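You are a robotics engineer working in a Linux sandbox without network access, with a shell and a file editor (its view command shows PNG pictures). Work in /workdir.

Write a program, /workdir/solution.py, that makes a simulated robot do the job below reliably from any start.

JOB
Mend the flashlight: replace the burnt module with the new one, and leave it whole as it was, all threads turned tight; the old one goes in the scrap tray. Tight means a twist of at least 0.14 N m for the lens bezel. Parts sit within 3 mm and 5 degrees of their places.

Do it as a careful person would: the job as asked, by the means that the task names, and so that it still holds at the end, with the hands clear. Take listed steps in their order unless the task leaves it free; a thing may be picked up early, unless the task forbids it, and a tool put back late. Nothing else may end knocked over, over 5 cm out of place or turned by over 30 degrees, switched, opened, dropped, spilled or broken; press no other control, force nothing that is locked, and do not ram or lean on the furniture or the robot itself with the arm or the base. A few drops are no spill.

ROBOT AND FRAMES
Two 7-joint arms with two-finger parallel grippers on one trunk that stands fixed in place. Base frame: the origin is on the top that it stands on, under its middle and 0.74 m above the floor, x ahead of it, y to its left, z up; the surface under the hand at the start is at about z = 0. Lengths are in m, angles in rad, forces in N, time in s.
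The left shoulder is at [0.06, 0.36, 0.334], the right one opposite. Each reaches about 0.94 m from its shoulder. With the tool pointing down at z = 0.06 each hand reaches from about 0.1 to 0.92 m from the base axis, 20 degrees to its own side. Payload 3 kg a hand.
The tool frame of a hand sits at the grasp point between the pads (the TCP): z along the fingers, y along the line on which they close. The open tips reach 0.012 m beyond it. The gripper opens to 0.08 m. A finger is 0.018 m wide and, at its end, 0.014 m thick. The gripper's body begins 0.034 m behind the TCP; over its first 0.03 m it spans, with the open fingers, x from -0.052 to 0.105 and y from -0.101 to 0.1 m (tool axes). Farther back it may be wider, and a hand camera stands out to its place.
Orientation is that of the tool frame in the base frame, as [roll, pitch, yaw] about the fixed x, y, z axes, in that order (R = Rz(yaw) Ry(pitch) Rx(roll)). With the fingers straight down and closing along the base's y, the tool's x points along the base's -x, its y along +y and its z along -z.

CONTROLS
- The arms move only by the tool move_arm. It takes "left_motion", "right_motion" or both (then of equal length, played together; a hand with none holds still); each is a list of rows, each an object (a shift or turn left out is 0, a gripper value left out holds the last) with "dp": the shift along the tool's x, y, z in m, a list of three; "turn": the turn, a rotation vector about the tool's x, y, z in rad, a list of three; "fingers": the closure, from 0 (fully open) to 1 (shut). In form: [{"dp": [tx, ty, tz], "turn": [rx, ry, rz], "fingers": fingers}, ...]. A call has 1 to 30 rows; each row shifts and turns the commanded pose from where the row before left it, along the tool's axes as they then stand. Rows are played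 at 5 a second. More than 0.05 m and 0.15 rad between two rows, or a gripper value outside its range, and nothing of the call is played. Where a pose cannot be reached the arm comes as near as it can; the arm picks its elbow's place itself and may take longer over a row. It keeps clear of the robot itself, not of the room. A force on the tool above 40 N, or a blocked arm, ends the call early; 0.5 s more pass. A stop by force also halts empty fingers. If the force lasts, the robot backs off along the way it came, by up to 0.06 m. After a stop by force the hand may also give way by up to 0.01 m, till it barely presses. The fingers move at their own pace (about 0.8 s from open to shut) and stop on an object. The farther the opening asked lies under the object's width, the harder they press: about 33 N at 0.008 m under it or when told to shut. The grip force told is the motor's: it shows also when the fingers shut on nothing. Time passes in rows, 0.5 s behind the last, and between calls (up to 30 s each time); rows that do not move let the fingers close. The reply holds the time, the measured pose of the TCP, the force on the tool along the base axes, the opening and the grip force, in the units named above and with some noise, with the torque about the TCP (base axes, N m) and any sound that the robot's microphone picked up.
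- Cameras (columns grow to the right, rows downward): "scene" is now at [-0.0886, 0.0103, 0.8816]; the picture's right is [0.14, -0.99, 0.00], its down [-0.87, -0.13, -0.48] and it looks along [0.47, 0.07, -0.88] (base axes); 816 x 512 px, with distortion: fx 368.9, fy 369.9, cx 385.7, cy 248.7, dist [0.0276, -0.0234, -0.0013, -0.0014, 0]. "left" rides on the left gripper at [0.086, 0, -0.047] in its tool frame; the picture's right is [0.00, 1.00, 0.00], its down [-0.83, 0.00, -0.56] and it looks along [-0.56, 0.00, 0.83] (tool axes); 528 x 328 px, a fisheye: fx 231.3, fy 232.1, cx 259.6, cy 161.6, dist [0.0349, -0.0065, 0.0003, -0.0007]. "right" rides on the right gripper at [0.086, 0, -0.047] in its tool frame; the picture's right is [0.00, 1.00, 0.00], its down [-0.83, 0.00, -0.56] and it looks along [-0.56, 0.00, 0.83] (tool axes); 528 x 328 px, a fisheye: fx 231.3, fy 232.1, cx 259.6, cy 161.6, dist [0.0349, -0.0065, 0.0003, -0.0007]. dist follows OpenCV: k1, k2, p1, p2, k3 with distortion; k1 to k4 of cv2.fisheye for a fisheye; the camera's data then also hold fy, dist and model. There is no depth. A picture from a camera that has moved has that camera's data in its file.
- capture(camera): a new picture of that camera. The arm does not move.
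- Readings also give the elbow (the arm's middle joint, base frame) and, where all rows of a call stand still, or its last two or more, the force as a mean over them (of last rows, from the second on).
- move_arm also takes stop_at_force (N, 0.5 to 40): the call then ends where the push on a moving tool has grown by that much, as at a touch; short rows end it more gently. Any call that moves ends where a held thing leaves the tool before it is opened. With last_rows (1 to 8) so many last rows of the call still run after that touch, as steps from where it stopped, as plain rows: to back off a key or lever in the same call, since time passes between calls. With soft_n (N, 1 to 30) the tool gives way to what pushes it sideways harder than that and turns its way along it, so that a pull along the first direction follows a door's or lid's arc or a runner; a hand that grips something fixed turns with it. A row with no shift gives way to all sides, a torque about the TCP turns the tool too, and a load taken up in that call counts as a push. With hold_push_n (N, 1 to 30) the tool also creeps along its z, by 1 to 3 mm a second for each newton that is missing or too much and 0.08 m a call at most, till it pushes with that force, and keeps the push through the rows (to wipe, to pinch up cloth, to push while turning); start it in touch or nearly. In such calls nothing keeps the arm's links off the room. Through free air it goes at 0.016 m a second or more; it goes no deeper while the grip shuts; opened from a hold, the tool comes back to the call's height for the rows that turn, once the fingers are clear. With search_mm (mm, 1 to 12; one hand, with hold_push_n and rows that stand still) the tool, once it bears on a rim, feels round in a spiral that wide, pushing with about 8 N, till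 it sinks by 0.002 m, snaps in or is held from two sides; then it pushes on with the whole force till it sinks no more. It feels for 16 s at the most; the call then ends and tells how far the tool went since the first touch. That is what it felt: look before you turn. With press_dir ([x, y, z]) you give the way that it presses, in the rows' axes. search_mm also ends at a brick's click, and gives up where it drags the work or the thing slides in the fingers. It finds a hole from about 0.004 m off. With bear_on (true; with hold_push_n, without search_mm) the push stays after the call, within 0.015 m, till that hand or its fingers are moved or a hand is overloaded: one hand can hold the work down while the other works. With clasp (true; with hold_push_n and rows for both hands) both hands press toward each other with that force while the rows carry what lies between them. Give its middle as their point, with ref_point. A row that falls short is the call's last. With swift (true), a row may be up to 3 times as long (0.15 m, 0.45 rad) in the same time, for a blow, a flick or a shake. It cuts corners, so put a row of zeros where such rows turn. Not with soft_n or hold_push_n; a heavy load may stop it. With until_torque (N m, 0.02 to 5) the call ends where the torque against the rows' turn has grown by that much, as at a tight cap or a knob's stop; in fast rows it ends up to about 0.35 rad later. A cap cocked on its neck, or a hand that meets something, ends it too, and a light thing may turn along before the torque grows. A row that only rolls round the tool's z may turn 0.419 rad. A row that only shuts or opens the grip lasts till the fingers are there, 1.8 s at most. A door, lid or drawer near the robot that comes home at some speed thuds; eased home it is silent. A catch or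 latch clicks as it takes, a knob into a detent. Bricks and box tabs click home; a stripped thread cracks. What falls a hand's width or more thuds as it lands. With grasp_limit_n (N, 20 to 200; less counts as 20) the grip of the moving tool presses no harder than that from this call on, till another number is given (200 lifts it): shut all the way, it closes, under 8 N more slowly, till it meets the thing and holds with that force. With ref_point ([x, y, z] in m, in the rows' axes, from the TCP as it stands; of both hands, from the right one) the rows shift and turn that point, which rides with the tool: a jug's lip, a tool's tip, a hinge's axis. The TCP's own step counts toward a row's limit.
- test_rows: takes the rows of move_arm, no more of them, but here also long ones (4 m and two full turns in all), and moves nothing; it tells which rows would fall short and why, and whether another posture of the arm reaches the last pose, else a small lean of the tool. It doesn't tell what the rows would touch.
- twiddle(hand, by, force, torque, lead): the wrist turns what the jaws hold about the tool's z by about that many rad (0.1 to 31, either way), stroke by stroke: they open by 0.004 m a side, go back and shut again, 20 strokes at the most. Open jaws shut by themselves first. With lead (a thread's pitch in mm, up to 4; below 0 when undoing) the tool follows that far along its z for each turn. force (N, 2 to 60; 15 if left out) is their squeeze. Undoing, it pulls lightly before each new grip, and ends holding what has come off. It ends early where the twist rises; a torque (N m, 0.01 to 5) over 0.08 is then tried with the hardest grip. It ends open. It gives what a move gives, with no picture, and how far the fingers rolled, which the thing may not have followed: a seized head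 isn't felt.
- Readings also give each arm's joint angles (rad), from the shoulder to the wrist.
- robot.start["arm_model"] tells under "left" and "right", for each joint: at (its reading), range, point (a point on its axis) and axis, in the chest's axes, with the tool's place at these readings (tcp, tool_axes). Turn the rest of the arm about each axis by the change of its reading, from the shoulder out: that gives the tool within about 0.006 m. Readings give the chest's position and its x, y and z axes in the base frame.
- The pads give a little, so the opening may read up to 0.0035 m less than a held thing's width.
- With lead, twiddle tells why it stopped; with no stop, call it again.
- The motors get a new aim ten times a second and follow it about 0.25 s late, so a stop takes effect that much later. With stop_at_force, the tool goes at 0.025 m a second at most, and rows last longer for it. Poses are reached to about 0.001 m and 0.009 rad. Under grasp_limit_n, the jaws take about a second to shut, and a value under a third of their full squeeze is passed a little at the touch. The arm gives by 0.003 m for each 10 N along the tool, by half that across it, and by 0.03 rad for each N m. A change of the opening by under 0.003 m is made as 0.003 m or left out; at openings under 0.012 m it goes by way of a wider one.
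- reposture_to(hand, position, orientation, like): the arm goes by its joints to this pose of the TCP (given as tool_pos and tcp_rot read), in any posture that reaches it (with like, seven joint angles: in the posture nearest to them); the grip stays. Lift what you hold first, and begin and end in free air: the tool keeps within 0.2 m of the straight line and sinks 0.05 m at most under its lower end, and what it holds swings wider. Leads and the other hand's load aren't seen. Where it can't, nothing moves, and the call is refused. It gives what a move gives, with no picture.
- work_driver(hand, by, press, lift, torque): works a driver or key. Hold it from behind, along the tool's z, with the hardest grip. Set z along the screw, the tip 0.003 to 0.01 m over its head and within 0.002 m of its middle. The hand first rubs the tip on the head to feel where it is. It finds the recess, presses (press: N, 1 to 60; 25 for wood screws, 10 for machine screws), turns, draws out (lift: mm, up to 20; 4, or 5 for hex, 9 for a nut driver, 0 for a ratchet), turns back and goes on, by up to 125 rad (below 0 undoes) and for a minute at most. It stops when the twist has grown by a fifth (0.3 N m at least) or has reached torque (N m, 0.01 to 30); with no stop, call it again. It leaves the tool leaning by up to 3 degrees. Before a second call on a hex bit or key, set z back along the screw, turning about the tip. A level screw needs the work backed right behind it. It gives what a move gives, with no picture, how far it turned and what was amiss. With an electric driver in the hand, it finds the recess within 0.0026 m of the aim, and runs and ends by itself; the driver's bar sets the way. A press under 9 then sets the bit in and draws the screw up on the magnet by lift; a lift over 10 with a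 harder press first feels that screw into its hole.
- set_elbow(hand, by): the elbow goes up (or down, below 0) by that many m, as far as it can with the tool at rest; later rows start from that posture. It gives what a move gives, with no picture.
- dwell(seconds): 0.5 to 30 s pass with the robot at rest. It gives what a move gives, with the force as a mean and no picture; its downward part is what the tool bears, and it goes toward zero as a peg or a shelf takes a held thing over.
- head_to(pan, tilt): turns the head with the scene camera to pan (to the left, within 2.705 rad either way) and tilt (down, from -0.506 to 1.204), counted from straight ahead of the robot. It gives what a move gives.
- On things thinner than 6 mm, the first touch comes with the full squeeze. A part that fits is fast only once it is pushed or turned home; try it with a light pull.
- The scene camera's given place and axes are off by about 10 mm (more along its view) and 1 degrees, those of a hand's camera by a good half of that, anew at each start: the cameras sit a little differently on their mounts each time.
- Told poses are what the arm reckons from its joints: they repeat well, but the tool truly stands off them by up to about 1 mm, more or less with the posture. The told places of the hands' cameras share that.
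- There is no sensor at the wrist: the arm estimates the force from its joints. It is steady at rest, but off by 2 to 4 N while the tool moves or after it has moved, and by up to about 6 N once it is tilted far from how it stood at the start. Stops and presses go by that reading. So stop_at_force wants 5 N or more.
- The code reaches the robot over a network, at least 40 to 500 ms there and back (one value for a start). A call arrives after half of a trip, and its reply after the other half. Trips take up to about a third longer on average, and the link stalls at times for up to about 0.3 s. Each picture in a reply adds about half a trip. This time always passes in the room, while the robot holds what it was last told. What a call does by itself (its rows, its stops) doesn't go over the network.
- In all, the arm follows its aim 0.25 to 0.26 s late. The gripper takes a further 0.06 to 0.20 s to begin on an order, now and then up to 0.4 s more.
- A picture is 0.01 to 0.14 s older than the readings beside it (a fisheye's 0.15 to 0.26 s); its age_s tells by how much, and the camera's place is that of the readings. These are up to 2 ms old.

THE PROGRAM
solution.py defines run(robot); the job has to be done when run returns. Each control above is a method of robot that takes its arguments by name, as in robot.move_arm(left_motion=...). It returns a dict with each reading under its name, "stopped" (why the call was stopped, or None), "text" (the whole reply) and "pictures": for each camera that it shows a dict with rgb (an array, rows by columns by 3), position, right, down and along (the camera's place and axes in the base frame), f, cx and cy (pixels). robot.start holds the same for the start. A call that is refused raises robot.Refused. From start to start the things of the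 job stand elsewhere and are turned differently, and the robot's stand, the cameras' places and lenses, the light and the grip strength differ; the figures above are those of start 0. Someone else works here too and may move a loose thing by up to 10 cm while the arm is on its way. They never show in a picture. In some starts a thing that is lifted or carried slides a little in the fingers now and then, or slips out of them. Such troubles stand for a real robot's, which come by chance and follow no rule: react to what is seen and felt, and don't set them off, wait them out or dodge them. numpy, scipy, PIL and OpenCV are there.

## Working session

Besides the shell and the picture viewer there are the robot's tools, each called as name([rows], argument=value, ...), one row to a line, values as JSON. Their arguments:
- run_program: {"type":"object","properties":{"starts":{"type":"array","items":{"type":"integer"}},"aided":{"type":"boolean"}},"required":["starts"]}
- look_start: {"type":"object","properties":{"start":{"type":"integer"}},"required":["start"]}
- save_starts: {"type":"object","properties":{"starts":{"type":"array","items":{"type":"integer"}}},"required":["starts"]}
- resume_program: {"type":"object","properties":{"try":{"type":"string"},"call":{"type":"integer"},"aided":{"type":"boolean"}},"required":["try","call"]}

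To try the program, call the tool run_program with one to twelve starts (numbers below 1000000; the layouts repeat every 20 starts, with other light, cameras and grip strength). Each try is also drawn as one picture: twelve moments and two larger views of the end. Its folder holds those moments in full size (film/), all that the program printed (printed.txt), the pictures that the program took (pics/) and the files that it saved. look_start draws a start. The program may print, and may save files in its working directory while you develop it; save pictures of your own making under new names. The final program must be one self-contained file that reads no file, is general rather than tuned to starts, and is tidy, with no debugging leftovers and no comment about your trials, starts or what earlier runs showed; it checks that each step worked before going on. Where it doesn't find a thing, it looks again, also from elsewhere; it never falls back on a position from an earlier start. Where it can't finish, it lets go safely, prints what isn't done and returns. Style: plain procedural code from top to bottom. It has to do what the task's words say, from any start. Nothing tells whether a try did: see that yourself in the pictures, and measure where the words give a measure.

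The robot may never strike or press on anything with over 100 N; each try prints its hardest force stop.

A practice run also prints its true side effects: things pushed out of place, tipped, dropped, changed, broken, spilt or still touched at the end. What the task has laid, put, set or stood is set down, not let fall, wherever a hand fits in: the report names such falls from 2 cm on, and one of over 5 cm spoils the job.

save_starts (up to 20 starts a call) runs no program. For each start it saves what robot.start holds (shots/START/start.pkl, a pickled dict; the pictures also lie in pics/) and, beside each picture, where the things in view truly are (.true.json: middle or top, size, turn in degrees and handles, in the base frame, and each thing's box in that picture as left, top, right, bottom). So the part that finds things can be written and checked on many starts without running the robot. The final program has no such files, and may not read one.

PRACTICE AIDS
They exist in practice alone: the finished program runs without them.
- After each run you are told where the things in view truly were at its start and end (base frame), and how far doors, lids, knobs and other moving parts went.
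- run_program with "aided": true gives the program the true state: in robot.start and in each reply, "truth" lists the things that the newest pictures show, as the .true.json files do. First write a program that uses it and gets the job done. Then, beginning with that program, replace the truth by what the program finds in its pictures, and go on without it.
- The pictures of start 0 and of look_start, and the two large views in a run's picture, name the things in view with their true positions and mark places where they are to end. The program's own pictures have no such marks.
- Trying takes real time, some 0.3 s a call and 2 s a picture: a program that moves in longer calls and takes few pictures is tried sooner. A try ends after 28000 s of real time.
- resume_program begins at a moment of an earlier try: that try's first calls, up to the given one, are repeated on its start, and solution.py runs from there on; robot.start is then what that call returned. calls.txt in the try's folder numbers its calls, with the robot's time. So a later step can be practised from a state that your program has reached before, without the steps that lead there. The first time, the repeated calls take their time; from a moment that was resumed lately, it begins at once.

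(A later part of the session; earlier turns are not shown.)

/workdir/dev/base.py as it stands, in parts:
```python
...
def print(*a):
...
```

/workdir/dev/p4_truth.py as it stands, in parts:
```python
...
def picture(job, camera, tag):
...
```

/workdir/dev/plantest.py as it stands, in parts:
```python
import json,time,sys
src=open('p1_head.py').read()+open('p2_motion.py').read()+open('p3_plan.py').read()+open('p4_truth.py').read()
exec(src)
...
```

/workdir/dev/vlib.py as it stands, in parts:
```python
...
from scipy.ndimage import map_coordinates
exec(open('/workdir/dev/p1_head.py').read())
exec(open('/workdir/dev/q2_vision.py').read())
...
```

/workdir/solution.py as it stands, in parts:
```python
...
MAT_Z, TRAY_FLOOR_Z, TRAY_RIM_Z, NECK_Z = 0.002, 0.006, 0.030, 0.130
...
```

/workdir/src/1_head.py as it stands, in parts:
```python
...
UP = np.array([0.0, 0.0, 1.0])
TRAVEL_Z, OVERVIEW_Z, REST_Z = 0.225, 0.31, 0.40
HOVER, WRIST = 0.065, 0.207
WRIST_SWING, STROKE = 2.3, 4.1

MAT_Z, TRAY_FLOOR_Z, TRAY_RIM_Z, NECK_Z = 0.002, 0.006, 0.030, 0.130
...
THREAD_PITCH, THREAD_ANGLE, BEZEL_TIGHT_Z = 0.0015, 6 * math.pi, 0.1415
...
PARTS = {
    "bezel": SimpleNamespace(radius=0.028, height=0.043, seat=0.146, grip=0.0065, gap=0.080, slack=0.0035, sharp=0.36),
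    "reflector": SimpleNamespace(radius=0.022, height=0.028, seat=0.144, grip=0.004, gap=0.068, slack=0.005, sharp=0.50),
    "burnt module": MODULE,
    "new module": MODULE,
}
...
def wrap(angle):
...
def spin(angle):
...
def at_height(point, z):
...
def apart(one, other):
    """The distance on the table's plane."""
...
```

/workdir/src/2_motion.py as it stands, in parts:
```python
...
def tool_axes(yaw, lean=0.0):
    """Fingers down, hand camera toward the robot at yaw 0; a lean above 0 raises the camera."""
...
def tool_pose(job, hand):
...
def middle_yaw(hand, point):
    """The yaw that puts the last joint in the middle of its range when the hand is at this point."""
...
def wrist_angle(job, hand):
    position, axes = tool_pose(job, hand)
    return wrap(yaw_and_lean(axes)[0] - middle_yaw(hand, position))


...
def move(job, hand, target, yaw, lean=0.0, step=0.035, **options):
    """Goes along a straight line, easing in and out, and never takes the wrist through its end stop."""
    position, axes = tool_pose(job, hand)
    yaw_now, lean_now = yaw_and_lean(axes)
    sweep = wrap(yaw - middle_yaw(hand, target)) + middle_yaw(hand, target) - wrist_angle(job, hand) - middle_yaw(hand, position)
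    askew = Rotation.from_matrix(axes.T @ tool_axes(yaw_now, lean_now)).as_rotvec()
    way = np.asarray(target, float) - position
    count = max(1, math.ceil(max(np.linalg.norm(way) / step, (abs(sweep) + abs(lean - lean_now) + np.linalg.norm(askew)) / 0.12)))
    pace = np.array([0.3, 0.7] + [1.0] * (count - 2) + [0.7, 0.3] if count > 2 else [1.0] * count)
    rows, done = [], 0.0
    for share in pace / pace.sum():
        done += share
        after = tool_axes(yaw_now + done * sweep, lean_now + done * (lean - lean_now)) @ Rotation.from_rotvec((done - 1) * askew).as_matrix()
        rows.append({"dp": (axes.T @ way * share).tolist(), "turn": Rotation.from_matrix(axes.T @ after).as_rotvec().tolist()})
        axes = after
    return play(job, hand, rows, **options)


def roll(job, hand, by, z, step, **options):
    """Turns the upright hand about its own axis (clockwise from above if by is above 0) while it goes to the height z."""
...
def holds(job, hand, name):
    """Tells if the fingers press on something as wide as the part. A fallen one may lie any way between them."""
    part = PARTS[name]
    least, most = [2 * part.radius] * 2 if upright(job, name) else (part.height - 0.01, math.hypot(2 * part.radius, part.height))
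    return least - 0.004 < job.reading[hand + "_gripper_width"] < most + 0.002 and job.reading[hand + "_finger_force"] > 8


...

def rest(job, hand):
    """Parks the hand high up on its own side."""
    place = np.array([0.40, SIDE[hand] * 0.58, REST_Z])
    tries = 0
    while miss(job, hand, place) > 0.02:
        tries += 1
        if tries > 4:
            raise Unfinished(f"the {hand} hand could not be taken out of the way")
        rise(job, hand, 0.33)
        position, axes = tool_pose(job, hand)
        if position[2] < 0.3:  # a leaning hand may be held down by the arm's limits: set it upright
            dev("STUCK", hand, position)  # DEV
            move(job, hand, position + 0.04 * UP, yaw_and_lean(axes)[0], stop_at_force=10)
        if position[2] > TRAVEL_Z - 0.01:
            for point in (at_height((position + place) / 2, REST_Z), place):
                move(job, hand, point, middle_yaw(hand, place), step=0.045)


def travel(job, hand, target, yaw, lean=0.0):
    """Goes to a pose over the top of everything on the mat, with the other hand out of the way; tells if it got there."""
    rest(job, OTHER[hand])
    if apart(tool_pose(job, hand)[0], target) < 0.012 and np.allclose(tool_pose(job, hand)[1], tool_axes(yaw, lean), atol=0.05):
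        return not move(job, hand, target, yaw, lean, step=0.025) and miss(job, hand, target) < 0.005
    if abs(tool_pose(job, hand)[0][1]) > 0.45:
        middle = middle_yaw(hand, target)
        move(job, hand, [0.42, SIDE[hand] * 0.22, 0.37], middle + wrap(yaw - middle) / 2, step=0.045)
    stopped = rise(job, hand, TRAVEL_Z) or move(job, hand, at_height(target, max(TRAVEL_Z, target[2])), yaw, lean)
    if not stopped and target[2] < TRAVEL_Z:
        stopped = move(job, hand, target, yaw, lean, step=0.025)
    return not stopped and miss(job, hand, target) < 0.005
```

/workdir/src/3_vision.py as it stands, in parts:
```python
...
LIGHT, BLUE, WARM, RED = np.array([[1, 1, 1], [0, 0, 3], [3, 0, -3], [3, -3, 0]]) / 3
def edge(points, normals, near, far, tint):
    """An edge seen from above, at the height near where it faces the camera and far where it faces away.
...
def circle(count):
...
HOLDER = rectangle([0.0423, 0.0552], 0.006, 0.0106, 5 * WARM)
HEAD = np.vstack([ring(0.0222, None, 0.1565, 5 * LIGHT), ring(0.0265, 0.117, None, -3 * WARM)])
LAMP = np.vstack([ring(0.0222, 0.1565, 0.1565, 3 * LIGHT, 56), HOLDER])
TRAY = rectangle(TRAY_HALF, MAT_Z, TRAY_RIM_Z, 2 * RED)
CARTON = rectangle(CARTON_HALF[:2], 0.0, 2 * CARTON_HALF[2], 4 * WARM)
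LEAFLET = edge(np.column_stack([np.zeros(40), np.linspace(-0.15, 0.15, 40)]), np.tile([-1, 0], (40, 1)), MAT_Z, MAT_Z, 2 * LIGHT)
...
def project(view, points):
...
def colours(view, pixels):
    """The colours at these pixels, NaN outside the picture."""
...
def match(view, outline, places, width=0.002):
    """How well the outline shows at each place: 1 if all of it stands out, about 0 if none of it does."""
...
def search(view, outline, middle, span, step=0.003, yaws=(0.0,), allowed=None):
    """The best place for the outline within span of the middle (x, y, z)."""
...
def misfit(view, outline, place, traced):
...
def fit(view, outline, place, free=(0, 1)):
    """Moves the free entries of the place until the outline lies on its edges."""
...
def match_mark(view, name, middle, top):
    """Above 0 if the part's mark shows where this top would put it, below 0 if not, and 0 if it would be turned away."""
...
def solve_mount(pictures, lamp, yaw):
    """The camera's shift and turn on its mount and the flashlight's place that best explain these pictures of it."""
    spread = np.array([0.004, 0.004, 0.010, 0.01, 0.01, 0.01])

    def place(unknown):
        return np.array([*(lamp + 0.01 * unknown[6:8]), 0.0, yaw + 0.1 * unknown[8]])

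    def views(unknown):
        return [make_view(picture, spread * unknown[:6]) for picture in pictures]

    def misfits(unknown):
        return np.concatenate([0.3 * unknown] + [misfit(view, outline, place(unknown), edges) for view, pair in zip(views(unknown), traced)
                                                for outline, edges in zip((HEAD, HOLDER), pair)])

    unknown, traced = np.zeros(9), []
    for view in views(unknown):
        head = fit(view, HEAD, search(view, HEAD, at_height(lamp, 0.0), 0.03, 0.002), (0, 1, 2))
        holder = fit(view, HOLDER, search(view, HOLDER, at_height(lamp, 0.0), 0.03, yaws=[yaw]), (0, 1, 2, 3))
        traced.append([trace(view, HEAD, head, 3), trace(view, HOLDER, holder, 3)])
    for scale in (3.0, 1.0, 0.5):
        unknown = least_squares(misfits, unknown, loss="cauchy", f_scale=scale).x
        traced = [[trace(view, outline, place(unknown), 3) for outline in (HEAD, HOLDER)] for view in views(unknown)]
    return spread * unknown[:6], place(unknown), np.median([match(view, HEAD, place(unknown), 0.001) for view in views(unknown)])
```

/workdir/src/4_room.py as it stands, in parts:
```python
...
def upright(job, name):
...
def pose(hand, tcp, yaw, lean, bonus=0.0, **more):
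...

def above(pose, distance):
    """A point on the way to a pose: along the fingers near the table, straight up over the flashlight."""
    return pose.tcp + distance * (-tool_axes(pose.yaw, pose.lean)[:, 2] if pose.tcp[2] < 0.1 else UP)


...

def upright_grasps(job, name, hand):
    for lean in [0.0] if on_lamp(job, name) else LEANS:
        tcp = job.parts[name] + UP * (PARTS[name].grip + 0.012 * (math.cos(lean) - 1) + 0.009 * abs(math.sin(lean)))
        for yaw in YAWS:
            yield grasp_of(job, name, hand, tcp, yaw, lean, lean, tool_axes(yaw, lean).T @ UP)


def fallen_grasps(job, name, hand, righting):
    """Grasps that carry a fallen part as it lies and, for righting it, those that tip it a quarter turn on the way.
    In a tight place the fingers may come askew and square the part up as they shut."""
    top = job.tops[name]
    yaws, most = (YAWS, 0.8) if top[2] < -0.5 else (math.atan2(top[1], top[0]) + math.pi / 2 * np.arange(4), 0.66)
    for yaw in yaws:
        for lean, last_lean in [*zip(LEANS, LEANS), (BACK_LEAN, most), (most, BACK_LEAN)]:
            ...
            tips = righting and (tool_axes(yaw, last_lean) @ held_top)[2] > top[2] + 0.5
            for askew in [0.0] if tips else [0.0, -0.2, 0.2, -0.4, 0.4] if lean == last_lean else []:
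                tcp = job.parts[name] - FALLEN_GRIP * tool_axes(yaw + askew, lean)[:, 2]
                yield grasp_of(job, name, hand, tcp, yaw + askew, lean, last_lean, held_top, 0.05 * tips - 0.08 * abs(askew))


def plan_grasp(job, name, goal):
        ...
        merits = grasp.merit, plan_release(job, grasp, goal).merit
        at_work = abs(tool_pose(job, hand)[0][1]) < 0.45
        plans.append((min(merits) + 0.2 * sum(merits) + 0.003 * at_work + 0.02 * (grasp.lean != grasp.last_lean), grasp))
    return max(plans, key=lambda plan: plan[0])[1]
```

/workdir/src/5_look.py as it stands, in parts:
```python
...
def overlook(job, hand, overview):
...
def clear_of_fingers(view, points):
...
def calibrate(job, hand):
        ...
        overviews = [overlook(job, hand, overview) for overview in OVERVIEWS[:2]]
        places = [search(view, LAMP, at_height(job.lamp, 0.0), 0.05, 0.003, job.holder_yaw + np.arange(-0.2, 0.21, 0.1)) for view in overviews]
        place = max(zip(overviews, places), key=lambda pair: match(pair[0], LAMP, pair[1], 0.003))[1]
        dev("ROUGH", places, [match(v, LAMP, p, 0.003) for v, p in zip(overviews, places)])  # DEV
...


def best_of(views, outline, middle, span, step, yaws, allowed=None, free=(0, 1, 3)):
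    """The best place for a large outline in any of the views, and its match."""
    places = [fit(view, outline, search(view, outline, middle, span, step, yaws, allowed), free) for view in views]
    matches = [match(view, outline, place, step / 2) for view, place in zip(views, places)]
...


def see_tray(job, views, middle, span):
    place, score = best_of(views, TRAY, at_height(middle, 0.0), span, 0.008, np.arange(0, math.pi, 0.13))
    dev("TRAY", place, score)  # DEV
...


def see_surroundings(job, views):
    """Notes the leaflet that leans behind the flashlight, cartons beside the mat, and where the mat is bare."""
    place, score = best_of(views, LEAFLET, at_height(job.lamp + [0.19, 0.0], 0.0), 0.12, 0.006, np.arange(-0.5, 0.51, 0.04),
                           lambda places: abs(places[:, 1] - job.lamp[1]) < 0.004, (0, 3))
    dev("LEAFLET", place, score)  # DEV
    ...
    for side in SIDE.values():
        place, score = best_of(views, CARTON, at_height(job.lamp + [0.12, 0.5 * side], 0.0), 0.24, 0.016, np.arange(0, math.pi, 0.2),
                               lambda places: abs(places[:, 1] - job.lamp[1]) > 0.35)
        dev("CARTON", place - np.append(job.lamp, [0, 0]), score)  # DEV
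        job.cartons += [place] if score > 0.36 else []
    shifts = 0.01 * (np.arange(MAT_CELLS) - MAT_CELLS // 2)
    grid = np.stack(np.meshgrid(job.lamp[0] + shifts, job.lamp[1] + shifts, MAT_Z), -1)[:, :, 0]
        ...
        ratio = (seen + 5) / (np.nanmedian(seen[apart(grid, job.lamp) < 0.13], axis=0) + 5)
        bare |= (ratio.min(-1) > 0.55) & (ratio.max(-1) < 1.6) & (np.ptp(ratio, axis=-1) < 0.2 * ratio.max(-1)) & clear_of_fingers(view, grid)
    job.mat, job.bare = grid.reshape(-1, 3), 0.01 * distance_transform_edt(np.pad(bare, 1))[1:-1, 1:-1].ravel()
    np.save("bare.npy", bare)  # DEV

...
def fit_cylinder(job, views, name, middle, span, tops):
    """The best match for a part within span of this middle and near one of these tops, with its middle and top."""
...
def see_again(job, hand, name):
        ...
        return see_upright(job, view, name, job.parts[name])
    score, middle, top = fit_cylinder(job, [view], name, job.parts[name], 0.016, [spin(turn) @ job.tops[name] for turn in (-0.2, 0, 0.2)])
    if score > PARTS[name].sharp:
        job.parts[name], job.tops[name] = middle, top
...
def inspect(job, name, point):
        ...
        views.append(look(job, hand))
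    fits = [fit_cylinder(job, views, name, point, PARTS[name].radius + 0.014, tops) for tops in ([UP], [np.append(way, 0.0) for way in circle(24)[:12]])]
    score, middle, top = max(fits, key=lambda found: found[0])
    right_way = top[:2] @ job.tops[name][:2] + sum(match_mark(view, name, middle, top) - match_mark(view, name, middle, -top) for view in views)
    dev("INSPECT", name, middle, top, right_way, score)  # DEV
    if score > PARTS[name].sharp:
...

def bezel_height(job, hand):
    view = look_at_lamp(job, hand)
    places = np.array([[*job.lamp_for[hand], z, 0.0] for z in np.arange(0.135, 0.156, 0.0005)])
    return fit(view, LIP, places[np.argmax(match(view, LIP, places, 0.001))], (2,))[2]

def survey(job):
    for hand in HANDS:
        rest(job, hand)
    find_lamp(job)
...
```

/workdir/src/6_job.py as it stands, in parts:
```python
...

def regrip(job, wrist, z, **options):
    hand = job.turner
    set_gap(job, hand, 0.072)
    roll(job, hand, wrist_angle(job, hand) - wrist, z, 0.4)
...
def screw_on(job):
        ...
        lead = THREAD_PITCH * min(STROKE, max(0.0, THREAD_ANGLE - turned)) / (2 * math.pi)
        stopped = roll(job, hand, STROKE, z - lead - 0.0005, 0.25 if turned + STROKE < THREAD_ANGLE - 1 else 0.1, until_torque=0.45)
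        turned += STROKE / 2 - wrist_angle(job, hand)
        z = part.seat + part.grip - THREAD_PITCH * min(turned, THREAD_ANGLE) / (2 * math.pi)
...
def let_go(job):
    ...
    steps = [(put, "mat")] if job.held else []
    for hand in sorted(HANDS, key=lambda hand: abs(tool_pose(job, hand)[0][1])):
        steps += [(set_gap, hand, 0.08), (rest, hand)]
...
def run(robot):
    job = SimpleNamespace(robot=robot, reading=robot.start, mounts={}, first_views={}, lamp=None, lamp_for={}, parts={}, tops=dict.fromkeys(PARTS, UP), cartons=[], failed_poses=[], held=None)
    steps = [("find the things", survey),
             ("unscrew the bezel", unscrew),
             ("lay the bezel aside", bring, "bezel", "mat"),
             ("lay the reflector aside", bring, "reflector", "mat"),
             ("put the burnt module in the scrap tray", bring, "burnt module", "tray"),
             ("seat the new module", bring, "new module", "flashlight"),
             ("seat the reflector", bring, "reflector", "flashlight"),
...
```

```bash
cd /workdir/src; python3 - <<'EOF'
def sub(p,pairs):
    s=open(p).read()
    for a,b in pairs:
        assert s.count(a)==1,(p,a,s.count(a)); s=s.replace(a,b)
    open(p,'w').write(s)
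sub('1_head.py',[
('''TRAVEL_Z, OVERVIEW_Z, REST_Z = 0.225, 0.31, 0.40
HOVER, WRIST = 0.065, 0.207
WRIST_SWING, STROKE = 2.3, 4.1
''','''TRAVEL_Z, OVERVIEW_Z, REST_Z = 0.225, 0.31, 0.40
HOVER, WRIST = 0.065, 0.207     # how far before a grasp the hand waits; how far behind the TCP the wrist bends
WRIST_SWING, STROKE = 2.3, 4.1  # how far the last joint may turn from its middle; the bezel's turn in one grip
''')])
sub('2_motion.py',[
('''    sweep = wrap(yaw - middle_yaw(hand, target)) + middle_yaw(hand, target) - wrist_angle(job, hand) - middle_yaw(hand, position)
''','''    middle_now, middle = middle_yaw(hand, position), middle_yaw(hand, target)
    sweep = wrap(yaw - middle) + middle - wrist_angle(job, hand) - middle_now
'''),
('''    count = max(1, math.ceil(max(np.linalg.norm(way) / step, (abs(sweep) + abs(lean - lean_now) + np.linalg.norm(askew)) / 0.12)))
''','''    turning = abs(sweep) + abs(lean - lean_now) + np.linalg.norm(askew)
    count = max(1, math.ceil(np.linalg.norm(way) / step), math.ceil(turning / 0.12))
'''),
('''        after = tool_axes(yaw_now + done * sweep, lean_now + done * (lean - lean_now)) @ Rotation.from_rotvec((done - 1) * askew).as_matrix()
''','''        still_askew = Rotation.from_rotvec((done - 1) * askew).as_matrix()
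        after = tool_axes(yaw_now + done * sweep, lean_now + done * (lean - lean_now)) @ still_askew
'''),
('''    if apart(tool_pose(job, hand)[0], target) < 0.012 and np.allclose(tool_pose(job, hand)[1], tool_axes(yaw, lean), atol=0.05):
''','''    position, axes = tool_pose(job, hand)
    if apart(position, target) < 0.012 and np.allclose(axes, tool_axes(yaw, lean), atol=0.05):
'''),
('''    if abs(tool_pose(job, hand)[0][1]) > 0.45:
        middle''','''    if parked(job, hand):
        middle'''),
('''def rest(job, hand):
''','''def parked(job, hand):
    return abs(tool_pose(job, hand)[0][1]) > 0.45


def rest(job, hand):
''')])
sub('3_vision.py',[
('''        return np.concatenate([0.3 * unknown] + [misfit(view, outline, place(unknown), edges) for view, pair in zip(views(unknown), traced)
                                                for outline, edges in zip((HEAD, HOLDER), pair)])
''','''        errors = [misfit(view, outline, place(unknown), edges)
                  for view, pair in zip(views(unknown), traced) for outline, edges in zip((HEAD, HOLDER), pair)]
        return np.concatenate([0.3 * unknown, *errors])
'''),
('''    """The camera's shift and turn on its mount and the flashlight's place that best explain these pictures of it."""''',
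 '''    """The camera's shift and turn on its mount and the flashlight's place that best explain these pictures, and the match."""'''),
('''    return spread * unknown[:6], place(unknown), np.median([match(view, HEAD, place(unknown), 0.001) for view in views(unknown)])
''','''    quality = np.median([match(view, HEAD, place(unknown), 0.001) for view in views(unknown)])
    return spread * unknown[:6], place(unknown), quality
''')])
sub('4_room.py',[
('''        at_work = abs(tool_pose(job, hand)[0][1]) < 0.45
        plans.append((min(merits) + 0.2 * sum(merits) + 0.003 * at_work + 0.02 * (grasp.lean != grasp.last_lean), grasp))
''','''        bonus = 0.02 * (grasp.lean != grasp.last_lean) - 0.003 * parked(job, hand)
        plans.append((min(merits) + 0.2 * sum(merits) + bonus, grasp))
'''),
('''            for askew in [0.0] if tips else [0.0, -0.2, 0.2, -0.4, 0.4] if lean == last_lean else []:
''','''            if lean != last_lean and not tips:
                continue
            for askew in [0.0] if tips else [0.0, -0.2, 0.2, -0.4, 0.4]:
'''),
('''def upright_grasps(job, name, hand):
''','''def upright_grasps(job, name, hand):
    """Grasps from above; a leaning hand grips higher, so that its fingertips reach no deeper."""
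''')])
sub('5_look.py',[
('''        places = [search(view, LAMP, at_height(job.lamp, 0.0), 0.05, 0.003, job.holder_yaw + np.arange(-0.2, 0.21, 0.1)) for view in overviews]
''','''        yaws = job.holder_yaw + np.arange(-0.2, 0.21, 0.1)
        places = [search(view, LAMP, at_height(job.lamp, 0.0), 0.05, 0.003, yaws) for view in overviews]
'''),
('''    place, score = best_of(views, LEAFLET, at_height(job.lamp + [0.19, 0.0], 0.0), 0.12, 0.006, np.arange(-0.5, 0.51, 0.04),
''','''    place, score = best_of(views, LEAFLET, job.lamp + [0.19, 0.0], 0.12, 0.006, np.arange(-0.5, 0.51, 0.04),
'''),
('''best_of(views, CARTON, at_height(job.lamp + [0.12, 0.5 * side], 0.0), 0.24''','''best_of(views, CARTON, job.lamp + [0.12, 0.5 * side], 0.24'''),
('''best_of(views, TRAY, at_height(middle, 0.0), span''','''best_of(views, TRAY, middle, span'''),
('''search(view, outline, middle, span, step, yaws, allowed), free) for view in views]''','''search(view, outline, at_height(middle, 0.0), span, step, yaws, allowed), free) for view in views]'''),
('''    """Notes the leaflet that leans behind the flashlight, cartons beside the mat, and where the mat is bare."""''',
 '''    """Notes the leaflet that leans behind the flashlight, and cartons beside the mat."""'''),
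('''        job.cartons += [place] if score > 0.36 else []
''','''        if score > 0.36:
            job.cartons.append(place)


def see_bare_mat(job, views):
    """Notes for a grid of points round the flashlight how far the mat's own colour reaches from each."""
'''),
('''        bare |= (ratio.min(-1) > 0.55) & (ratio.max(-1) < 1.6) & (np.ptp(ratio, axis=-1) < 0.2 * ratio.max(-1)) & clear_of_fingers(view, grid)
''','''        low, high = ratio.min(-1), ratio.max(-1)
        bare |= (low > 0.55) & (high < 1.6) & (low > 0.8 * high) & clear_of_fingers(view, grid)
'''),
('''    see_surroundings(job, views)
''','''    see_surroundings(job, views)
    see_bare_mat(job, views)
'''),
('''    score, middle, top = fit_cylinder(job, [view], name, job.parts[name], 0.016, [spin(turn) @ job.tops[name] for turn in (-0.2, 0, 0.2)])
''','''    tops = [spin(turn) @ job.tops[name] for turn in (-0.2, 0.0, 0.2)]
    score, middle, top = fit_cylinder(job, [view], name, job.parts[name], 0.016, tops)
'''),
('''    fits = [fit_cylinder(job, views, name, point, PARTS[name].radius + 0.014, tops) for tops in ([UP], [np.append(way, 0.0) for way in circle(24)[:12]])]
''','''    lying = [np.append(way, 0.0) for way in circle(24)[:12]]
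    fits = [fit_cylinder(job, views, name, point, PARTS[name].radius + 0.014, tops) for tops in ([UP], lying)]
'''),
('''    right_way = top[:2] @ job.tops[name][:2] + sum(match_mark(view, name, middle, top) - match_mark(view, name, middle, -top) for view in views)
''','''    marks = sum(match_mark(view, name, middle, top) - match_mark(view, name, middle, -top) for view in views)
    right_way = marks + top[:2] @ job.tops[name][:2]
'''),
('''def bezel_height(job, hand):
''','''def bezel_height(job, hand):
    """The height of the bezel's middle, from the size and the place of its lip in a picture."""
'''),
('''def survey(job):
''','''def survey(job):
    """Finds the flashlight, the tray, the new module and what stands round them. The farther hand will turn the bezel."""
''')])
sub('6_job.py',[
('''        stopped = roll(job, hand, STROKE, z - lead - 0.0005, 0.25 if turned + STROKE < THREAD_ANGLE - 1 else 0.1, until_torque=0.45)
''','''        near_end = turned + STROKE >= THREAD_ANGLE - 1
        stopped = roll(job, hand, STROKE, z - lead - 0.0005, 0.1 if near_end else 0.25, until_torque=0.45)
'''),
('''def regrip(job, wrist, z, **options):
''','''def regrip(job, wrist, z, **options):
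    """Lets the bezel go, turns the wrist back to this angle and grips it again."""
'''),
('''key=lambda hand: abs(tool_pose(job, hand)[0][1])):''','''key=lambda hand: abs(tool_pose(job, hand)[0][1])):'''),
('''    job = SimpleNamespace(robot=robot, reading=robot.start, mounts={}, first_views={}, lamp=None, lamp_for={}, parts={}, tops=dict.fromkeys(PARTS, UP), cartons=[], failed_poses=[], held=None)
''','''    job = SimpleNamespace(
        robot=robot, reading=robot.start,
        mounts={}, first_views={},                  # for each hand: how its camera sits, and its first views of the mat
        lamp=None, lamp_for={},                     # the flashlight's axis, and where each arm reckons it to be
        parts={}, tops=dict.fromkeys(PARTS, UP),    # each part's middle, and the way its top points
        cartons=[], failed_poses=[], held=None)
''')])
EOF
./build.sh final; awk 'length>128{print NR": "length": "$0}' ../solution.py
python3 - <<'EOF'
import ast,re,builtins
s=open('/workdir/solution.py').read(); t=ast.parse(s)
defs=[n.name for n in t.body if isinstance(n,(ast.FunctionDef,ast.ClassDef))]
for n in t.body:
    if isinstance(n,ast.Assign): defs+=[x.id for tg in n.targets for x in ast.walk(tg) if isinstance(x,ast.Name)]
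    if isinstance(n,(ast.Import,ast.ImportFrom)): defs+=[(a.asname or a.name) for a in n.names]
loads=[x.id for x in ast.walk(t) if isinstance(x,ast.Name) and isinstance(x.ctx,ast.Load)]
print('unused globals',[d for d in defs if d not in loads])
for f in t.body:
    if isinstance(f,ast.FunctionDef):
        st={x.id for x in ast.walk(f) if isinstance(x,ast.Name) and isinstance(x.ctx,ast.Store)}|{a.arg for a in ast.walk(f) if isinstance(a,ast.arg)}|{g.name for g in ast.walk(f) if isinstance(g,ast.FunctionDef) and g is not f}|{h.name for h in ast.walk(f) if isinstance(h,ast.ExceptHandler)}
        ld={x.id for x in ast.walk(f) if isinstance(x,ast.Name) and isinstance(x.ctx,ast.Load)}
        if st-ld-{'_'}: print('unused in',f.name,st-ld-{'_'})
        u=ld-st-set(defs)-set(dir(builtins))
        if u: print('UNDEFINED in',f.name,u)
        sh=st&set(defs)
        if sh: print('shadows in',f.name,sh)
EOF
```

```text
1075 ../solution.py
145: 129:     least, most = [2 * part.radius] * 2 if upright(job, name) else (part.height - 0.01, math.hypot(2 * part.radius, part.height))
230: 129: LEAFLET = edge(np.column_stack([np.zeros(40), np.linspace(-0.15, 0.15, 40)]), np.tile([-1, 0], (40, 1)), MAT_Z, MAT_Z, 2 * LIGHT)
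678: 131:     places = [fit(view, outline, search(view, outline, at_height(middle, 0.0), span, step, yaws, allowed), free) for view in views]
783: 130:         now, before = (colours(view, project(view, job.mat + 0.008 * UP)) + 10 for view in (overlook(job, hand, overview), first))
unused globals ['run']
shadows in above {'pose'}
```

```bash
cd /workdir/src; python3 - <<'EOF'
def sub(p,pairs):
    s=open(p).read()
    for a,b in pairs:
        assert s.count(a)==1,(p,a,s.count(a)); s=s.replace(a,b)
    open(p,'w').write(s)
sub('4_room.py',[('def above(pose, distance):','def above(aim, distance):'),
('    return pose.tcp + distance * (-tool_axes(pose.yaw, pose.lean)[:, 2] if pose.tcp[2] < 0.1 else UP)','    return aim.tcp + distance * (-tool_axes(aim.yaw, aim.lean)[:, 2] if aim.tcp[2] < 0.1 else UP)')])
sub('2_motion.py',[('''    part = PARTS[name]
    least, most = [2 * part.radius] * 2 if upright(job, name) else (part.height - 0.01, math.hypot(2 * part.radius, part.height))
''','''    across, height = 2 * PARTS[name].radius, PARTS[name].height
    least, most = (across, across) if upright(job, name) else (height - 0.01, math.hypot(across, height))
''')])
sub('3_vision.py',[('''LEAFLET = edge(np.column_stack([np.zeros(40), np.linspace(-0.15, 0.15, 40)]), np.tile([-1, 0], (40, 1)), MAT_Z, MAT_Z, 2 * LIGHT)''',
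'''LEAFLET = edge(np.linspace([0.0, -0.15], [0.0, 0.15], 40), np.tile([-1, 0], (40, 1)), MAT_Z, MAT_Z, 2 * LIGHT)''')])
sub('5_look.py',[('''    places = [fit(view, outline, search(view, outline, at_height(middle, 0.0), span, step, yaws, allowed), free) for view in views]
''','''    middle = at_height(middle, 0.0)
    places = [fit(view, outline, search(view, outline, middle, span, step, yaws, allowed), free) for view in views]
'''),
('''        now, before = (colours(view, project(view, job.mat + 0.008 * UP)) + 10 for view in (overlook(job, hand, overview), first))
''','''        views = overlook(job, hand, overview), first
        now, before = (colours(view, project(view, job.mat + 0.008 * UP)) + 10 for view in views)
''')])
EOF
./build.sh final; cp ../solution.py ../dev/final_a.py; grep -c DEV ../solution.py
```

```text
1077 ../solution.py
0
```

run_program(starts=[100,101,102,103,104,105,106,107,108,109])

```text
start 100: the program ran to its end; ended at 429 s after 245 calls; force stops 0; side effects: none; picture: runs/031_start100/film.png
truly, at the start (base frame, m): new module middle [0.45, 0.044, 0.013], turned 136.0 degrees; reflector middle [0.325, -0.03, 0.144], turned -90.0 degrees; lens bezel middle [0.325, -0.03, 0.142], turned -90.0 degrees; burnt module middle [0.325, -0.03, 0.131], turned -90.0 degrees; scrap tray top [0.358, 0.127, 0.006], turned -78.0 degrees; carton of reflectors middle [0.59, -0.435, 0.075], turned -94.0 degrees; flashlight leaflet middle [0.619, -0.011, 0.135], turned -85.0 degrees; brass thumb nut middle [0.44, 0.34, 0.009], turned -90.0 degrees; brass thumb nut middle [0.44, 0.415, 0.009], turned -90.0 degrees; flashlight middle [0.325, -0.03, 0.071], turned -90.0 degrees; short led strip middle [0.309, 0.312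, 0.027], turned 180.0 degrees; short led strip middle [0.309, 0.343, 0.027], turned 180.0 degrees; short led strip middle [0.309, 0.374, 0.027], turned 180.0 degrees; scrap tray middle [0.358, 0.127, 0.016], turned -78.0 degrees; short led strip middle [0.309, 0.405, 0.027], turned 180.0 degrees; short led strip middle [0.309, 0.436, 0.027], turned 180.0 degrees
truly, at the end (base frame, m): new module middle [0.325, -0.03, 0.131], turned 57.0 degrees; reflector middle [0.326, -0.03, 0.144], turned -102.0 degrees; lens bezel middle [0.325, -0.03, 0.142], turned -102.0 degrees; burnt module middle [0.358, 0.126, 0.017], turned -100.0 degrees; scrap tray top [0.358, 0.127, 0.006], turned -78.0 degrees; red work lamp middle [0.365, -0.67, 0.028], turned -90.0 degrees; pressure bar middle [0.365, 0.492, 0.009], turned 0.0 degrees; jig leaflet middle [0.634, 0.69, 0.135], turned -90.0 degrees; carton of reflectors middle [0.59, -0.435, 0.075], turned -94.0 degrees; short led strip middle [0.309, 0.436, 0.027], turned 180.0 degrees; short led strip middle [0.309, 0.405, 0.027], turned 180.0 degrees; yellow work lamp middle [0.365, -0.775, 0.028], turned -90.0 degrees; brass thumb nut middle [0.44, 0.415, 0.009], turned -90.0 degrees; short led strip middle [0.309, 0.374, 0.027], turned 180.0 degrees
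The flashlight is mended and the burnt module is in the scrap tray.

start 101: the program ran to its end; ended at 508 s after 263 calls; force stops 0; side effects: none; picture: runs/031_start101/film.png
truly, at the start (base frame, m): new module middle [0.27, -0.115, 0.013], turned -87.0 degrees; reflector middle [0.325, -0.03, 0.144], turned -90.0 degrees; lens bezel middle [0.325, -0.03, 0.142], turned -90.0 degrees; burnt module middle [0.325, -0.03, 0.131], turned -90.0 degrees; scrap tray top [0.285, 0.129, 0.006], turned -74.0 degrees; carton of reflectors middle [0.59, -0.435, 0.075], turned -94.0 degrees; flashlight leaflet middle [0.544, -0.002, 0.135], turned -88.0 degrees; brass thumb nut middle [0.44, 0.34, 0.009], turned -90.0 degrees; brass thumb nut middle [0.44, 0.415, 0.009], turned -90.0 degrees; short led strip middle [0.309, 0.312, 0.027], turned 180.0 degrees; short led strip middle [0.309, 0.343, 0.027], turned 180.0 degrees; short led strip middle [0.309, 0.374, 0.027], turned 180.0 degrees; flashlight middle [0.325, -0.03, 0.071], turned -90.0 degrees; scrap tray middle [0.285, 0.129, 0.016], turned -74.0 degrees; short led strip middle [0.309, 0.405, 0.027], turned 180.0 degrees; short led strip middle [0.309, 0.436, 0.027], turned 180.0 degrees
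truly, at the end (base frame, m): new module middle [0.325, -0.03, 0.131], turned -114.0 degrees; reflector middle [0.326, -0.03, 0.144], turned 57.0 degrees; lens bezel middle [0.325, -0.03, 0.142], turned -121.0 degrees; burnt module middle [0.285, 0.129, 0.017], turned -100.0 degrees; scrap tray top [0.285, 0.129, 0.006], turned -74.0 degrees; red work lamp middle [0.365, -0.67, 0.028], turned -90.0 degrees; pressure bar middle [0.365, 0.492, 0.009], turned 0.0 degrees; jig leaflet middle [0.634, 0.69, 0.135], turned -90.0 degrees; carton of reflectors middle [0.59, -0.435, 0.075], turned -94.0 degrees; short led strip middle [0.309, 0.436, 0.027], turned 180.0 degrees; yellow work lamp middle [0.365, -0.775, 0.028], turned -90.0 degrees; short led strip middle [0.309, 0.405, 0.027], turned 180.0 degrees; brass thumb nut middle [0.44, 0.415, 0.009], turned -90.0 degrees; short led strip middle [0.309, 0.374, 0.027], turned 180.0 degrees
The flashlight is mended and the burnt module is in the scrap tray.

start 102: the program ran to its end; ended at 445 s after 258 calls; force stops 0; side effects: none; picture: runs/031_start102/film.png
truly, at the start (base frame, m): new module middle [0.235, 0.075, 0.013], turned 137.0 degrees; reflector middle [0.325, 0.07, 0.144], turned -90.0 degrees; lens bezel middle [0.325, 0.07, 0.142], turned -90.0 degrees; burnt module middle [0.325, 0.07, 0.131], turned -90.0 degrees; scrap tray top [0.403, -0.079, 0.006], turned -113.0 degrees; carton of reflectors middle [0.59, -0.335, 0.075], turned -94.0 degrees; flashlight leaflet middle [0.624, 0.053, 0.135], turned -87.0 degrees; scrap tray middle [0.403, -0.079, 0.016], turned -113.0 degrees; flashlight middle [0.325, 0.07, 0.071], turned -90.0 degrees; brass thumb nut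 middle [0.44, 0.44, 0.009], turned -90.0 degrees; short led strip middle [0.31, 0.412, 0.027], turned 180.0 degrees; short led strip middle [0.31, 0.443, 0.027], turned 180.0 degrees; short led strip middle [0.31, 0.474, 0.027], turned 180.0 degrees; brass thumb nut middle [0.44, 0.515, 0.009], turned -90.0 degrees
truly, at the end (base frame, m): reflector middle [0.324, 0.07, 0.144], turned -92.0 degrees; lens bezel middle [0.325, 0.07, 0.142], turned -123.0 degrees; burnt module middle [0.403, -0.079, 0.017], turned -90.0 degrees; scrap tray top [0.403, -0.079, 0.006], turned -113.0 degrees; red work lamp middle [0.365, -0.57, 0.028], turned -90.0 degrees; short led strip middle [0.31, 0.536, 0.027], turned 180.0 degrees; yellow work lamp middle [0.365, -0.675, 0.028], turned -90.0 degrees; short led strip middle [0.31, 0.505, 0.027], turned 180.0 degrees; pressure bar middle [0.365, 0.592, 0.009], turned 0.0 degrees; brass thumb nut middle [0.44, 0.515, 0.009], turned -90.0 degrees; short led strip middle [0.31, 0.474, 0.027], turned 180.0 degrees; short led strip middle [0.31, 0.443, 0.027], turned 180.0 degrees; brass thumb nut middle [0.44, 0.44, 0.009], turned -90.0 degrees; short led strip middle [0.31, 0.412, 0.027], turned 180.0 degrees; jig leaflet middle [0.634, 0.79, 0.135], turned -90.0 degrees; carton of reflectors middle [0.59, -0.335, 0.075], turned -94.0 degrees
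The flashlight is mended and the burnt module is in the scrap tray.

start 103: the program ran to its end; ended at 422 s after 248 calls; force stops 0; side effects: none; picture: runs/031_start103/film.png
truly, at the start (base frame, m): new module middle [0.384, -0.104, 0.013], turned -23.0 degrees; reflector middle [0.325, -0.03, 0.144], turned -90.0 degrees; lens bezel middle [0.325, -0.03, 0.142], turned -90.0 degrees; burnt module middle [0.325, -0.03, 0.131], turned -90.0 degrees; scrap tray top [0.337, 0.153, 0.006], turned -80.0 degrees; carton of reflectors middle [0.59, -0.435, 0.075], turned -94.0 degrees; flashlight leaflet middle [0.553, -0.003, 0.135], turned -81.0 degrees; brass thumb nut middle [0.44, 0.34, 0.009], turned -90.0 degrees; flashlight middle [0.325, -0.03, 0.071], turned -90.0 degrees; brass thumb nut middle [0.44, 0.415, 0.009], turned -90.0 degrees
truly, at the end (base frame, m): new module middle [0.325, -0.03, 0.131], turned 94.0 degrees; reflector middle [0.325, -0.03, 0.144], turned -92.0 degrees; lens bezel middle [0.325, -0.03, 0.142], turned -136.0 degrees; burnt module middle [0.338, 0.153, 0.017], turned -110.0 degrees; scrap tray top [0.337, 0.153, 0.006], turned -80.0 degrees; red work lamp middle [0.365, -0.67, 0.028], turned -90.0 degrees; pressure bar middle [0.365, 0.492, 0.009], turned 0.0 degrees; jig leaflet middle [0.634, 0.69, 0.135], turned -90.0 degrees; carton of reflectors middle [0.59, -0.435, 0.075], turned -94.0 degrees; short led strip middle [0.309, 0.436, 0.027], turned 180.0 degrees; short led strip middle [0.309, 0.405, 0.027], turned 180.0 degrees; yellow work lamp middle [0.365, -0.775, 0.028], turned -90.0 degrees; brass thumb nut middle [0.44, 0.415, 0.009], turned -90.0 degrees; short led strip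 middle [0.309, 0.374, 0.027], turned 180.0 degrees
The flashlight is mended and the burnt module is in the scrap tray.

start 104: the program ran to its end; ended at 445 s after 254 calls; force stops 0; side effects: none; picture: runs/031_start104/film.png
truly, at the start (base frame, m): new module middle [0.235, -0.133, 0.013], turned 133.0 degrees; reflector middle [0.325, -0.13, 0.144], turned -90.0 degrees; lens bezel middle [0.325, -0.13, 0.142], turned -90.0 degrees; burnt module middle [0.325, -0.13, 0.131], turned -90.0 degrees; scrap tray top [0.392, 0.034, 0.006], turned -102.0 degrees; flashlight leaflet middle [0.597, -0.146, 0.135], turned -97.0 degrees; carton of reflectors middle [0.59, -0.535, 0.075], turned -94.0 degrees; scrap tray middle [0.392, 0.034, 0.016], turned -102.0 degrees; flashlight middle [0.325, -0.13, 0.071], turned -90.0 degrees; brass thumb nut middle [0.44, 0.24, 0.009], turned -90.0 degrees
truly, at the end (base frame, m): new module middle [0.325, -0.13, 0.131], turned 12.0 degrees; reflector middle [0.324, -0.131, 0.144], turned -101.0 degrees; lens bezel middle [0.325, -0.13, 0.142], turned -124.0 degrees; burnt module middle [0.392, 0.033, 0.017], turned -51.0 degrees; scrap tray top [0.392, 0.034, 0.006], turned -102.0 degrees; carton of reflectors middle [0.59, -0.535, 0.075], turned -94.0 degrees; jig leaflet middle [0.634, 0.59, 0.135], turned -90.0 degrees; red work lamp middle [0.365, -0.77, 0.028], turned -90.0 degrees; pressure bar middle [0.365, 0.392, 0.009], turned 0.0 degrees
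The flashlight is mended and the burnt module is in the scrap tray.

start 105: the program ran to its end; ended at 417 s after 245 calls; force stops 0; side effects: none; picture: runs/031_start105/film.png
truly, at the start (base frame, m): new module middle [0.435, -0.025, 0.013], turned -78.0 degrees; reflector middle [0.325, -0.03, 0.144], turned -90.0 degrees; lens bezel middle [0.325, -0.03, 0.142], turned -90.0 degrees; burnt module middle [0.325, -0.03, 0.131], turned -90.0 degrees; scrap tray top [0.294, 0.091, 0.006], turned -73.0 degrees; flashlight leaflet middle [0.616, -0.043, 0.135], turned -96.0 degrees; carton of reflectors middle [0.59, -0.435, 0.075], turned -94.0 degrees; brass thumb nut middle [0.44, 0.34, 0.009], turned -90.0 degrees; flashlight middle [0.325, -0.03, 0.071], turned -90.0 degrees; short led strip middle [0.31, 0.312, 0.027], turned 180.0 degrees
truly, at the end (base frame, m): new module middle [0.325, -0.03, 0.131], turned -28.0 degrees; reflector middle [0.325, -0.03, 0.144], turned -92.0 degrees; lens bezel middle [0.325, -0.03, 0.142], turned -123.0 degrees; burnt module middle [0.293, 0.091, 0.017], turned -100.0 degrees; scrap tray top [0.294, 0.091, 0.006], turned -73.0 degrees; red work lamp middle [0.365, -0.67, 0.028], turned -90.0 degrees; carton of reflectors middle [0.59, -0.435, 0.075], turned -94.0 degrees; pressure bar middle [0.365, 0.492, 0.009], turned 0.0 degrees; jig leaflet middle [0.634, 0.69, 0.135], turned -90.0 degrees; short led strip middle [0.31, 0.436, 0.027], turned 180.0 degrees; yellow work lamp middle [0.365, -0.775, 0.028], turned -90.0 degrees; short led strip middle [0.31, 0.405, 0.027], turned 180.0 degrees; brass thumb nut middle [0.44, 0.415, 0.009], turned -90.0 degrees; short led strip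 middle [0.31, 0.374, 0.027], turned 180.0 degrees
The flashlight is mended and the burnt module is in the scrap tray.

start 106: the program ran to its end; ended at 456 s after 249 calls; force stops 0; side effects: none; picture: runs/031_start106/film.png
truly, at the start (base frame, m): new module middle [0.272, -0.005, 0.013], turned 54.0 degrees; reflector middle [0.325, 0.07, 0.144], turned -90.0 degrees; lens bezel middle [0.325, 0.07, 0.142], turned -90.0 degrees; burnt module middle [0.325, 0.07, 0.131], turned -90.0 degrees; scrap tray top [0.427, 0.153, 0.006], turned -93.0 degrees; flashlight leaflet middle [0.612, 0.044, 0.135], turned -91.0 degrees; flashlight middle [0.325, 0.07, 0.071], turned -90.0 degrees; carton of reflectors middle [0.59, -0.335, 0.075], turned -94.0 degrees; scrap tray middle [0.427, 0.153, 0.016], turned -93.0 degrees; brass thumb nut middle [0.44, 0.44, 0.009], turned -90.0 degrees; brass thumb nut middle [0.44, 0.515, 0.009], turned -90.0 degrees; short led strip middle [0.309, 0.412, 0.027], turned 180.0 degrees; short led strip middle [0.309, 0.443, 0.027], turned 180.0 degrees; short led strip middle [0.309, 0.474, 0.027], turned 180.0 degrees; short led strip middle [0.309, 0.505, 0.027], turned 180.0 degrees; short led strip middle [0.309, 0.536, 0.027], turned 180.0 degrees
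truly, at the end (base frame, m): new module middle [0.325, 0.07, 0.131], turned -147.0 degrees; reflector middle [0.325, 0.07, 0.144], turned -92.0 degrees; lens bezel middle [0.325, 0.07, 0.142], turned -132.0 degrees; burnt module middle [0.427, 0.153, 0.017], turned -128.0 degrees; scrap tray top [0.427, 0.153, 0.006], turned -93.0 degrees; red work lamp middle [0.365, -0.57, 0.028], turned -90.0 degrees; short led strip middle [0.309, 0.536, 0.027], turned 180.0 degrees; yellow work lamp middle [0.365, -0.675, 0.028], turned -90.0 degrees; short led strip middle [0.309, 0.505, 0.027], turned 180.0 degrees; pressure bar middle [0.365, 0.592, 0.009], turned 0.0 degrees; brass thumb nut middle [0.44, 0.515, 0.009], turned -90.0 degrees; short led strip middle [0.309, 0.474, 0.027], turned 180.0 degrees; short led strip middle [0.309, 0.443, 0.027], turned 180.0 degrees; brass thumb nut middle [0.44, 0.44, 0.009], turned -90.0 degrees; short led strip middle [0.309, 0.412, 0.027], turned 180.0 degrees; jig leaflet middle [0.634, 0.79, 0.135], turned -90.0 degrees
The flashlight is mended and the burnt module is in the scrap tray.

start 107: the program ran to its end; ended at 491 s after 267 calls; force stops 0; side effects: none; picture: runs/031_start107/film.png
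truly, at the start (base frame, m): new module middle [0.315, -0.191, 0.013], turned 102.0 degrees; reflector middle [0.325, -0.03, 0.144], turned -90.0 degrees; lens bezel middle [0.325, -0.03, 0.142], turned -90.0 degrees; burnt module middle [0.325, -0.03, 0.131], turned -90.0 degrees; scrap tray top [0.357, 0.094, 0.006], turned -105.0 degrees; carton of reflectors middle [0.59, -0.435, 0.075], turned -94.0 degrees; flashlight leaflet middle [0.584, -0.001, 0.135], turned -97.0 degrees; flashlight middle [0.325, -0.03, 0.071], turned -90.0 degrees; brass thumb nut middle [0.44, 0.34, 0.009], turned -90.0 degrees; brass thumb nut middle [0.44, 0.415, 0.009], turned -90.0 degrees; short led strip middle [0.309, 0.312, 0.027], turned 180.0 degrees
truly, at the end (base frame, m): new module middle [0.325, -0.03, 0.131], turned 133.0 degrees; reflector middle [0.324, -0.03, 0.144], turned -133.0 degrees; lens bezel middle [0.325, -0.03, 0.142], turned -123.0 degrees; burnt module middle [0.358, 0.094, 0.017], turned 30.0 degrees; scrap tray top [0.357, 0.094, 0.006], turned -105.0 degrees; red work lamp middle [0.365, -0.67, 0.028], turned -90.0 degrees; pressure bar middle [0.365, 0.492, 0.009], turned 0.0 degrees; carton of reflectors middle [0.59, -0.435, 0.075], turned -94.0 degrees; jig leaflet middle [0.634, 0.69, 0.135], turned -90.0 degrees; short led strip middle [0.309, 0.436, 0.027], turned 180.0 degrees; short led strip middle [0.309, 0.405, 0.027], turned 180.0 degrees; yellow work lamp middle [0.365, -0.775, 0.028], turned -90.0 degrees; brass thumb nut middle [0.44, 0.415, 0.009], turned -90.0 degrees; short led strip middle [0.309, 0.374, 0.027], turned 180.0 degrees
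The flashlight is mended and the burnt module is in the scrap tray.

start 108: the program ran to its end; ended at 429 s after 235 calls; force stops 0; side effects: none; picture: runs/031_start108/film.png
truly, at the start (base frame, m): new module middle [0.326, -0.158, 0.013], turned 73.0 degrees; reflector middle [0.325, -0.03, 0.144], turned -90.0 degrees; lens bezel middle [0.325, -0.03, 0.142], turned -90.0 degrees; scrap tray top [0.321, 0.148, 0.006], turned -89.0 degrees; flashlight leaflet middle [0.565, -0.046, 0.135], turned -91.0 degrees; carton of reflectors middle [0.59, -0.435, 0.075], turned -94.0 degrees; flashlight middle [0.325, -0.03, 0.071], turned -90.0 degrees; brass thumb nut middle [0.44, 0.34, 0.009], turned -90.0 degrees; scrap tray middle [0.321, 0.148, 0.016], turned -89.0 degrees
truly, at the end (base frame, m): new module middle [0.325, -0.03, 0.131], turned -159.0 degrees; reflector middle [0.325, -0.03, 0.144], turned -92.0 degrees; lens bezel middle [0.325, -0.03, 0.142], turned -125.0 degrees; burnt module middle [0.32, 0.15, 0.017], turned -50.0 degrees; scrap tray top [0.321, 0.148, 0.006], turned -89.0 degrees; red work lamp middle [0.365, -0.67, 0.028], turned -90.0 degrees; pressure bar middle [0.365, 0.492, 0.009], turned 0.0 degrees; jig leaflet middle [0.634, 0.69, 0.135], turned -90.0 degrees; carton of reflectors middle [0.59, -0.435, 0.075], turned -94.0 degrees; short led strip middle [0.309, 0.436, 0.027], turned 180.0 degrees; short led strip middle [0.309, 0.405, 0.027], turned 180.0 degrees; yellow work lamp middle [0.365, -0.775, 0.028], turned -90.0 degrees; brass thumb nut middle [0.44, 0.415, 0.009], turned -90.0 degrees; short led strip middle [0.309, 0.374, 0.027], turned 180.0 degrees
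The flashlight is mended and the burnt module is in the scrap tray.

start 109: the program ran to its end; ended at 436 s after 254 calls; force stops 0; side effects: none; picture: runs/031_start109/film.png
truly, at the start (base frame, m): new module middle [0.282, -0.056, 0.013], turned 17.0 degrees; reflector middle [0.325, 0.02, 0.144], turned -90.0 degrees; lens bezel middle [0.325, 0.02, 0.142], turned -90.0 degrees; burnt module middle [0.325, 0.02, 0.131], turned -90.0 degrees; scrap tray top [0.374, 0.172, 0.006], turned -96.0 degrees; flashlight leaflet middle [0.576, 0.006, 0.135], turned -93.0 degrees; carton of reflectors middle [0.59, -0.385, 0.075], turned -94.0 degrees; scrap tray middle [0.374, 0.172, 0.016], turned -96.0 degrees; flashlight middle [0.325, 0.02, 0.071], turned -90.0 degrees; brass thumb nut middle [0.44, 0.39, 0.009], turned -90.0 degrees; short led strip middle [0.31, 0.362, 0.027], turned 180.0 degrees
truly, at the end (base frame, m): new module middle [0.325, 0.02, 0.131], turned 21.0 degrees; reflector middle [0.325, 0.02, 0.144], turned -92.0 degrees; lens bezel middle [0.325, 0.02, 0.142], turned -118.0 degrees; burnt module middle [0.373, 0.172, 0.017], turned -71.0 degrees; scrap tray top [0.374, 0.172, 0.006], turned -96.0 degrees; red work lamp middle [0.365, -0.62, 0.028], turned -90.0 degrees; pressure bar middle [0.365, 0.542, 0.009], turned 0.0 degrees; short led strip middle [0.31, 0.486, 0.027], turned 180.0 degrees; yellow work lamp middle [0.365, -0.725, 0.028], turned -90.0 degrees; short led strip middle [0.31, 0.455, 0.027], turned 180.0 degrees; brass thumb nut middle [0.44, 0.465, 0.009], turned -90.0 degrees; short led strip middle [0.31, 0.424, 0.027], turned 180.0 degrees; jig leaflet middle [0.634, 0.74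, 0.135], turned -90.0 degrees; carton of reflectors middle [0.59, -0.385, 0.075], turned -94.0 degrees; short led strip middle [0.31, 0.393, 0.027], turned 180.0 degrees; brass thumb nut middle [0.44, 0.39, 0.009], turned -90.0 degrees
Stopped because the bezel is tight but stands higher than it did. Not done: screw the bezel tight.
```

```bash
cd /workdir; ls runs/031_start109/pics | grep png | tr '\n' ' '; cat dev/data.py; cat runs/031_start109/pics/$(ls runs/031_start109/pics | grep json | tail -1)
```

```text
000_left.png 000_right.png 000_scene.png 006_scene.png 010_left.png 012_left.png 016_left.png 021_left.png 026_left.png 035_right.png 038_right.png 041_right.png 046_right.png 051_right.png 057_right.png 107_right.png 134_right.png 154_right.png 167_right.png 174_right.png 179_right.png 200_right.png 206_right.png 221_right.png 226_right.png 243_right.png 289_right.png import pickle, glob, os, re, numpy as np, cv2
def load(run):
    out=[]
    with open(run+'/meta.pkl','rb') as f:
        while True:
            try: out.append(pickle.load(f))
            except EOFError: break
    files=sorted(p for p in glob.glob(run+'/pics/*.png') if not os.path.basename(p).startswith('000_'))
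    files.sort(key=lambda p:int(os.path.basename(p).split('_')[0]))
    assert len(files)==len(out),(run,len(files),len(out))
    for m,p in zip(out,files):
        m['file']=p
    return out
def pic(m):
    d=dict(m['pic']); d['rgb']=cv2.imread(m['file'])[...,::-1].copy(); return d
TRUE = {"bezel": "lens bezel", "reflector": "reflector", "burnt module": "burnt module", "new module": "new module"}
def truth(m,name):
    name=TRUE.get(name,name)
    for t in m['truth'] or []:
        if t['name']==name and not (name=='scrap tray' and 'top' not in t): return t
RUNS=sorted(glob.glob('/workdir/runs/016_*')+glob.glob('/workdir/runs/017_*'))
{"position": [0.3395, -0.0664, 0.2578], "right": [-0.9849, -0.1731, 0.0032], "down": [-0.1414, 0.8146, 0.5626], "along": [-0.1001, 0.5536, -0.8267], "f": 231.3, "cx": 259.6, "cy": 161.6, "fy": 232.1, "dist": [0.0349, -0.0065, 0.0003, -0.0007], "model": "fisheye", "age_s": 0.206}
```

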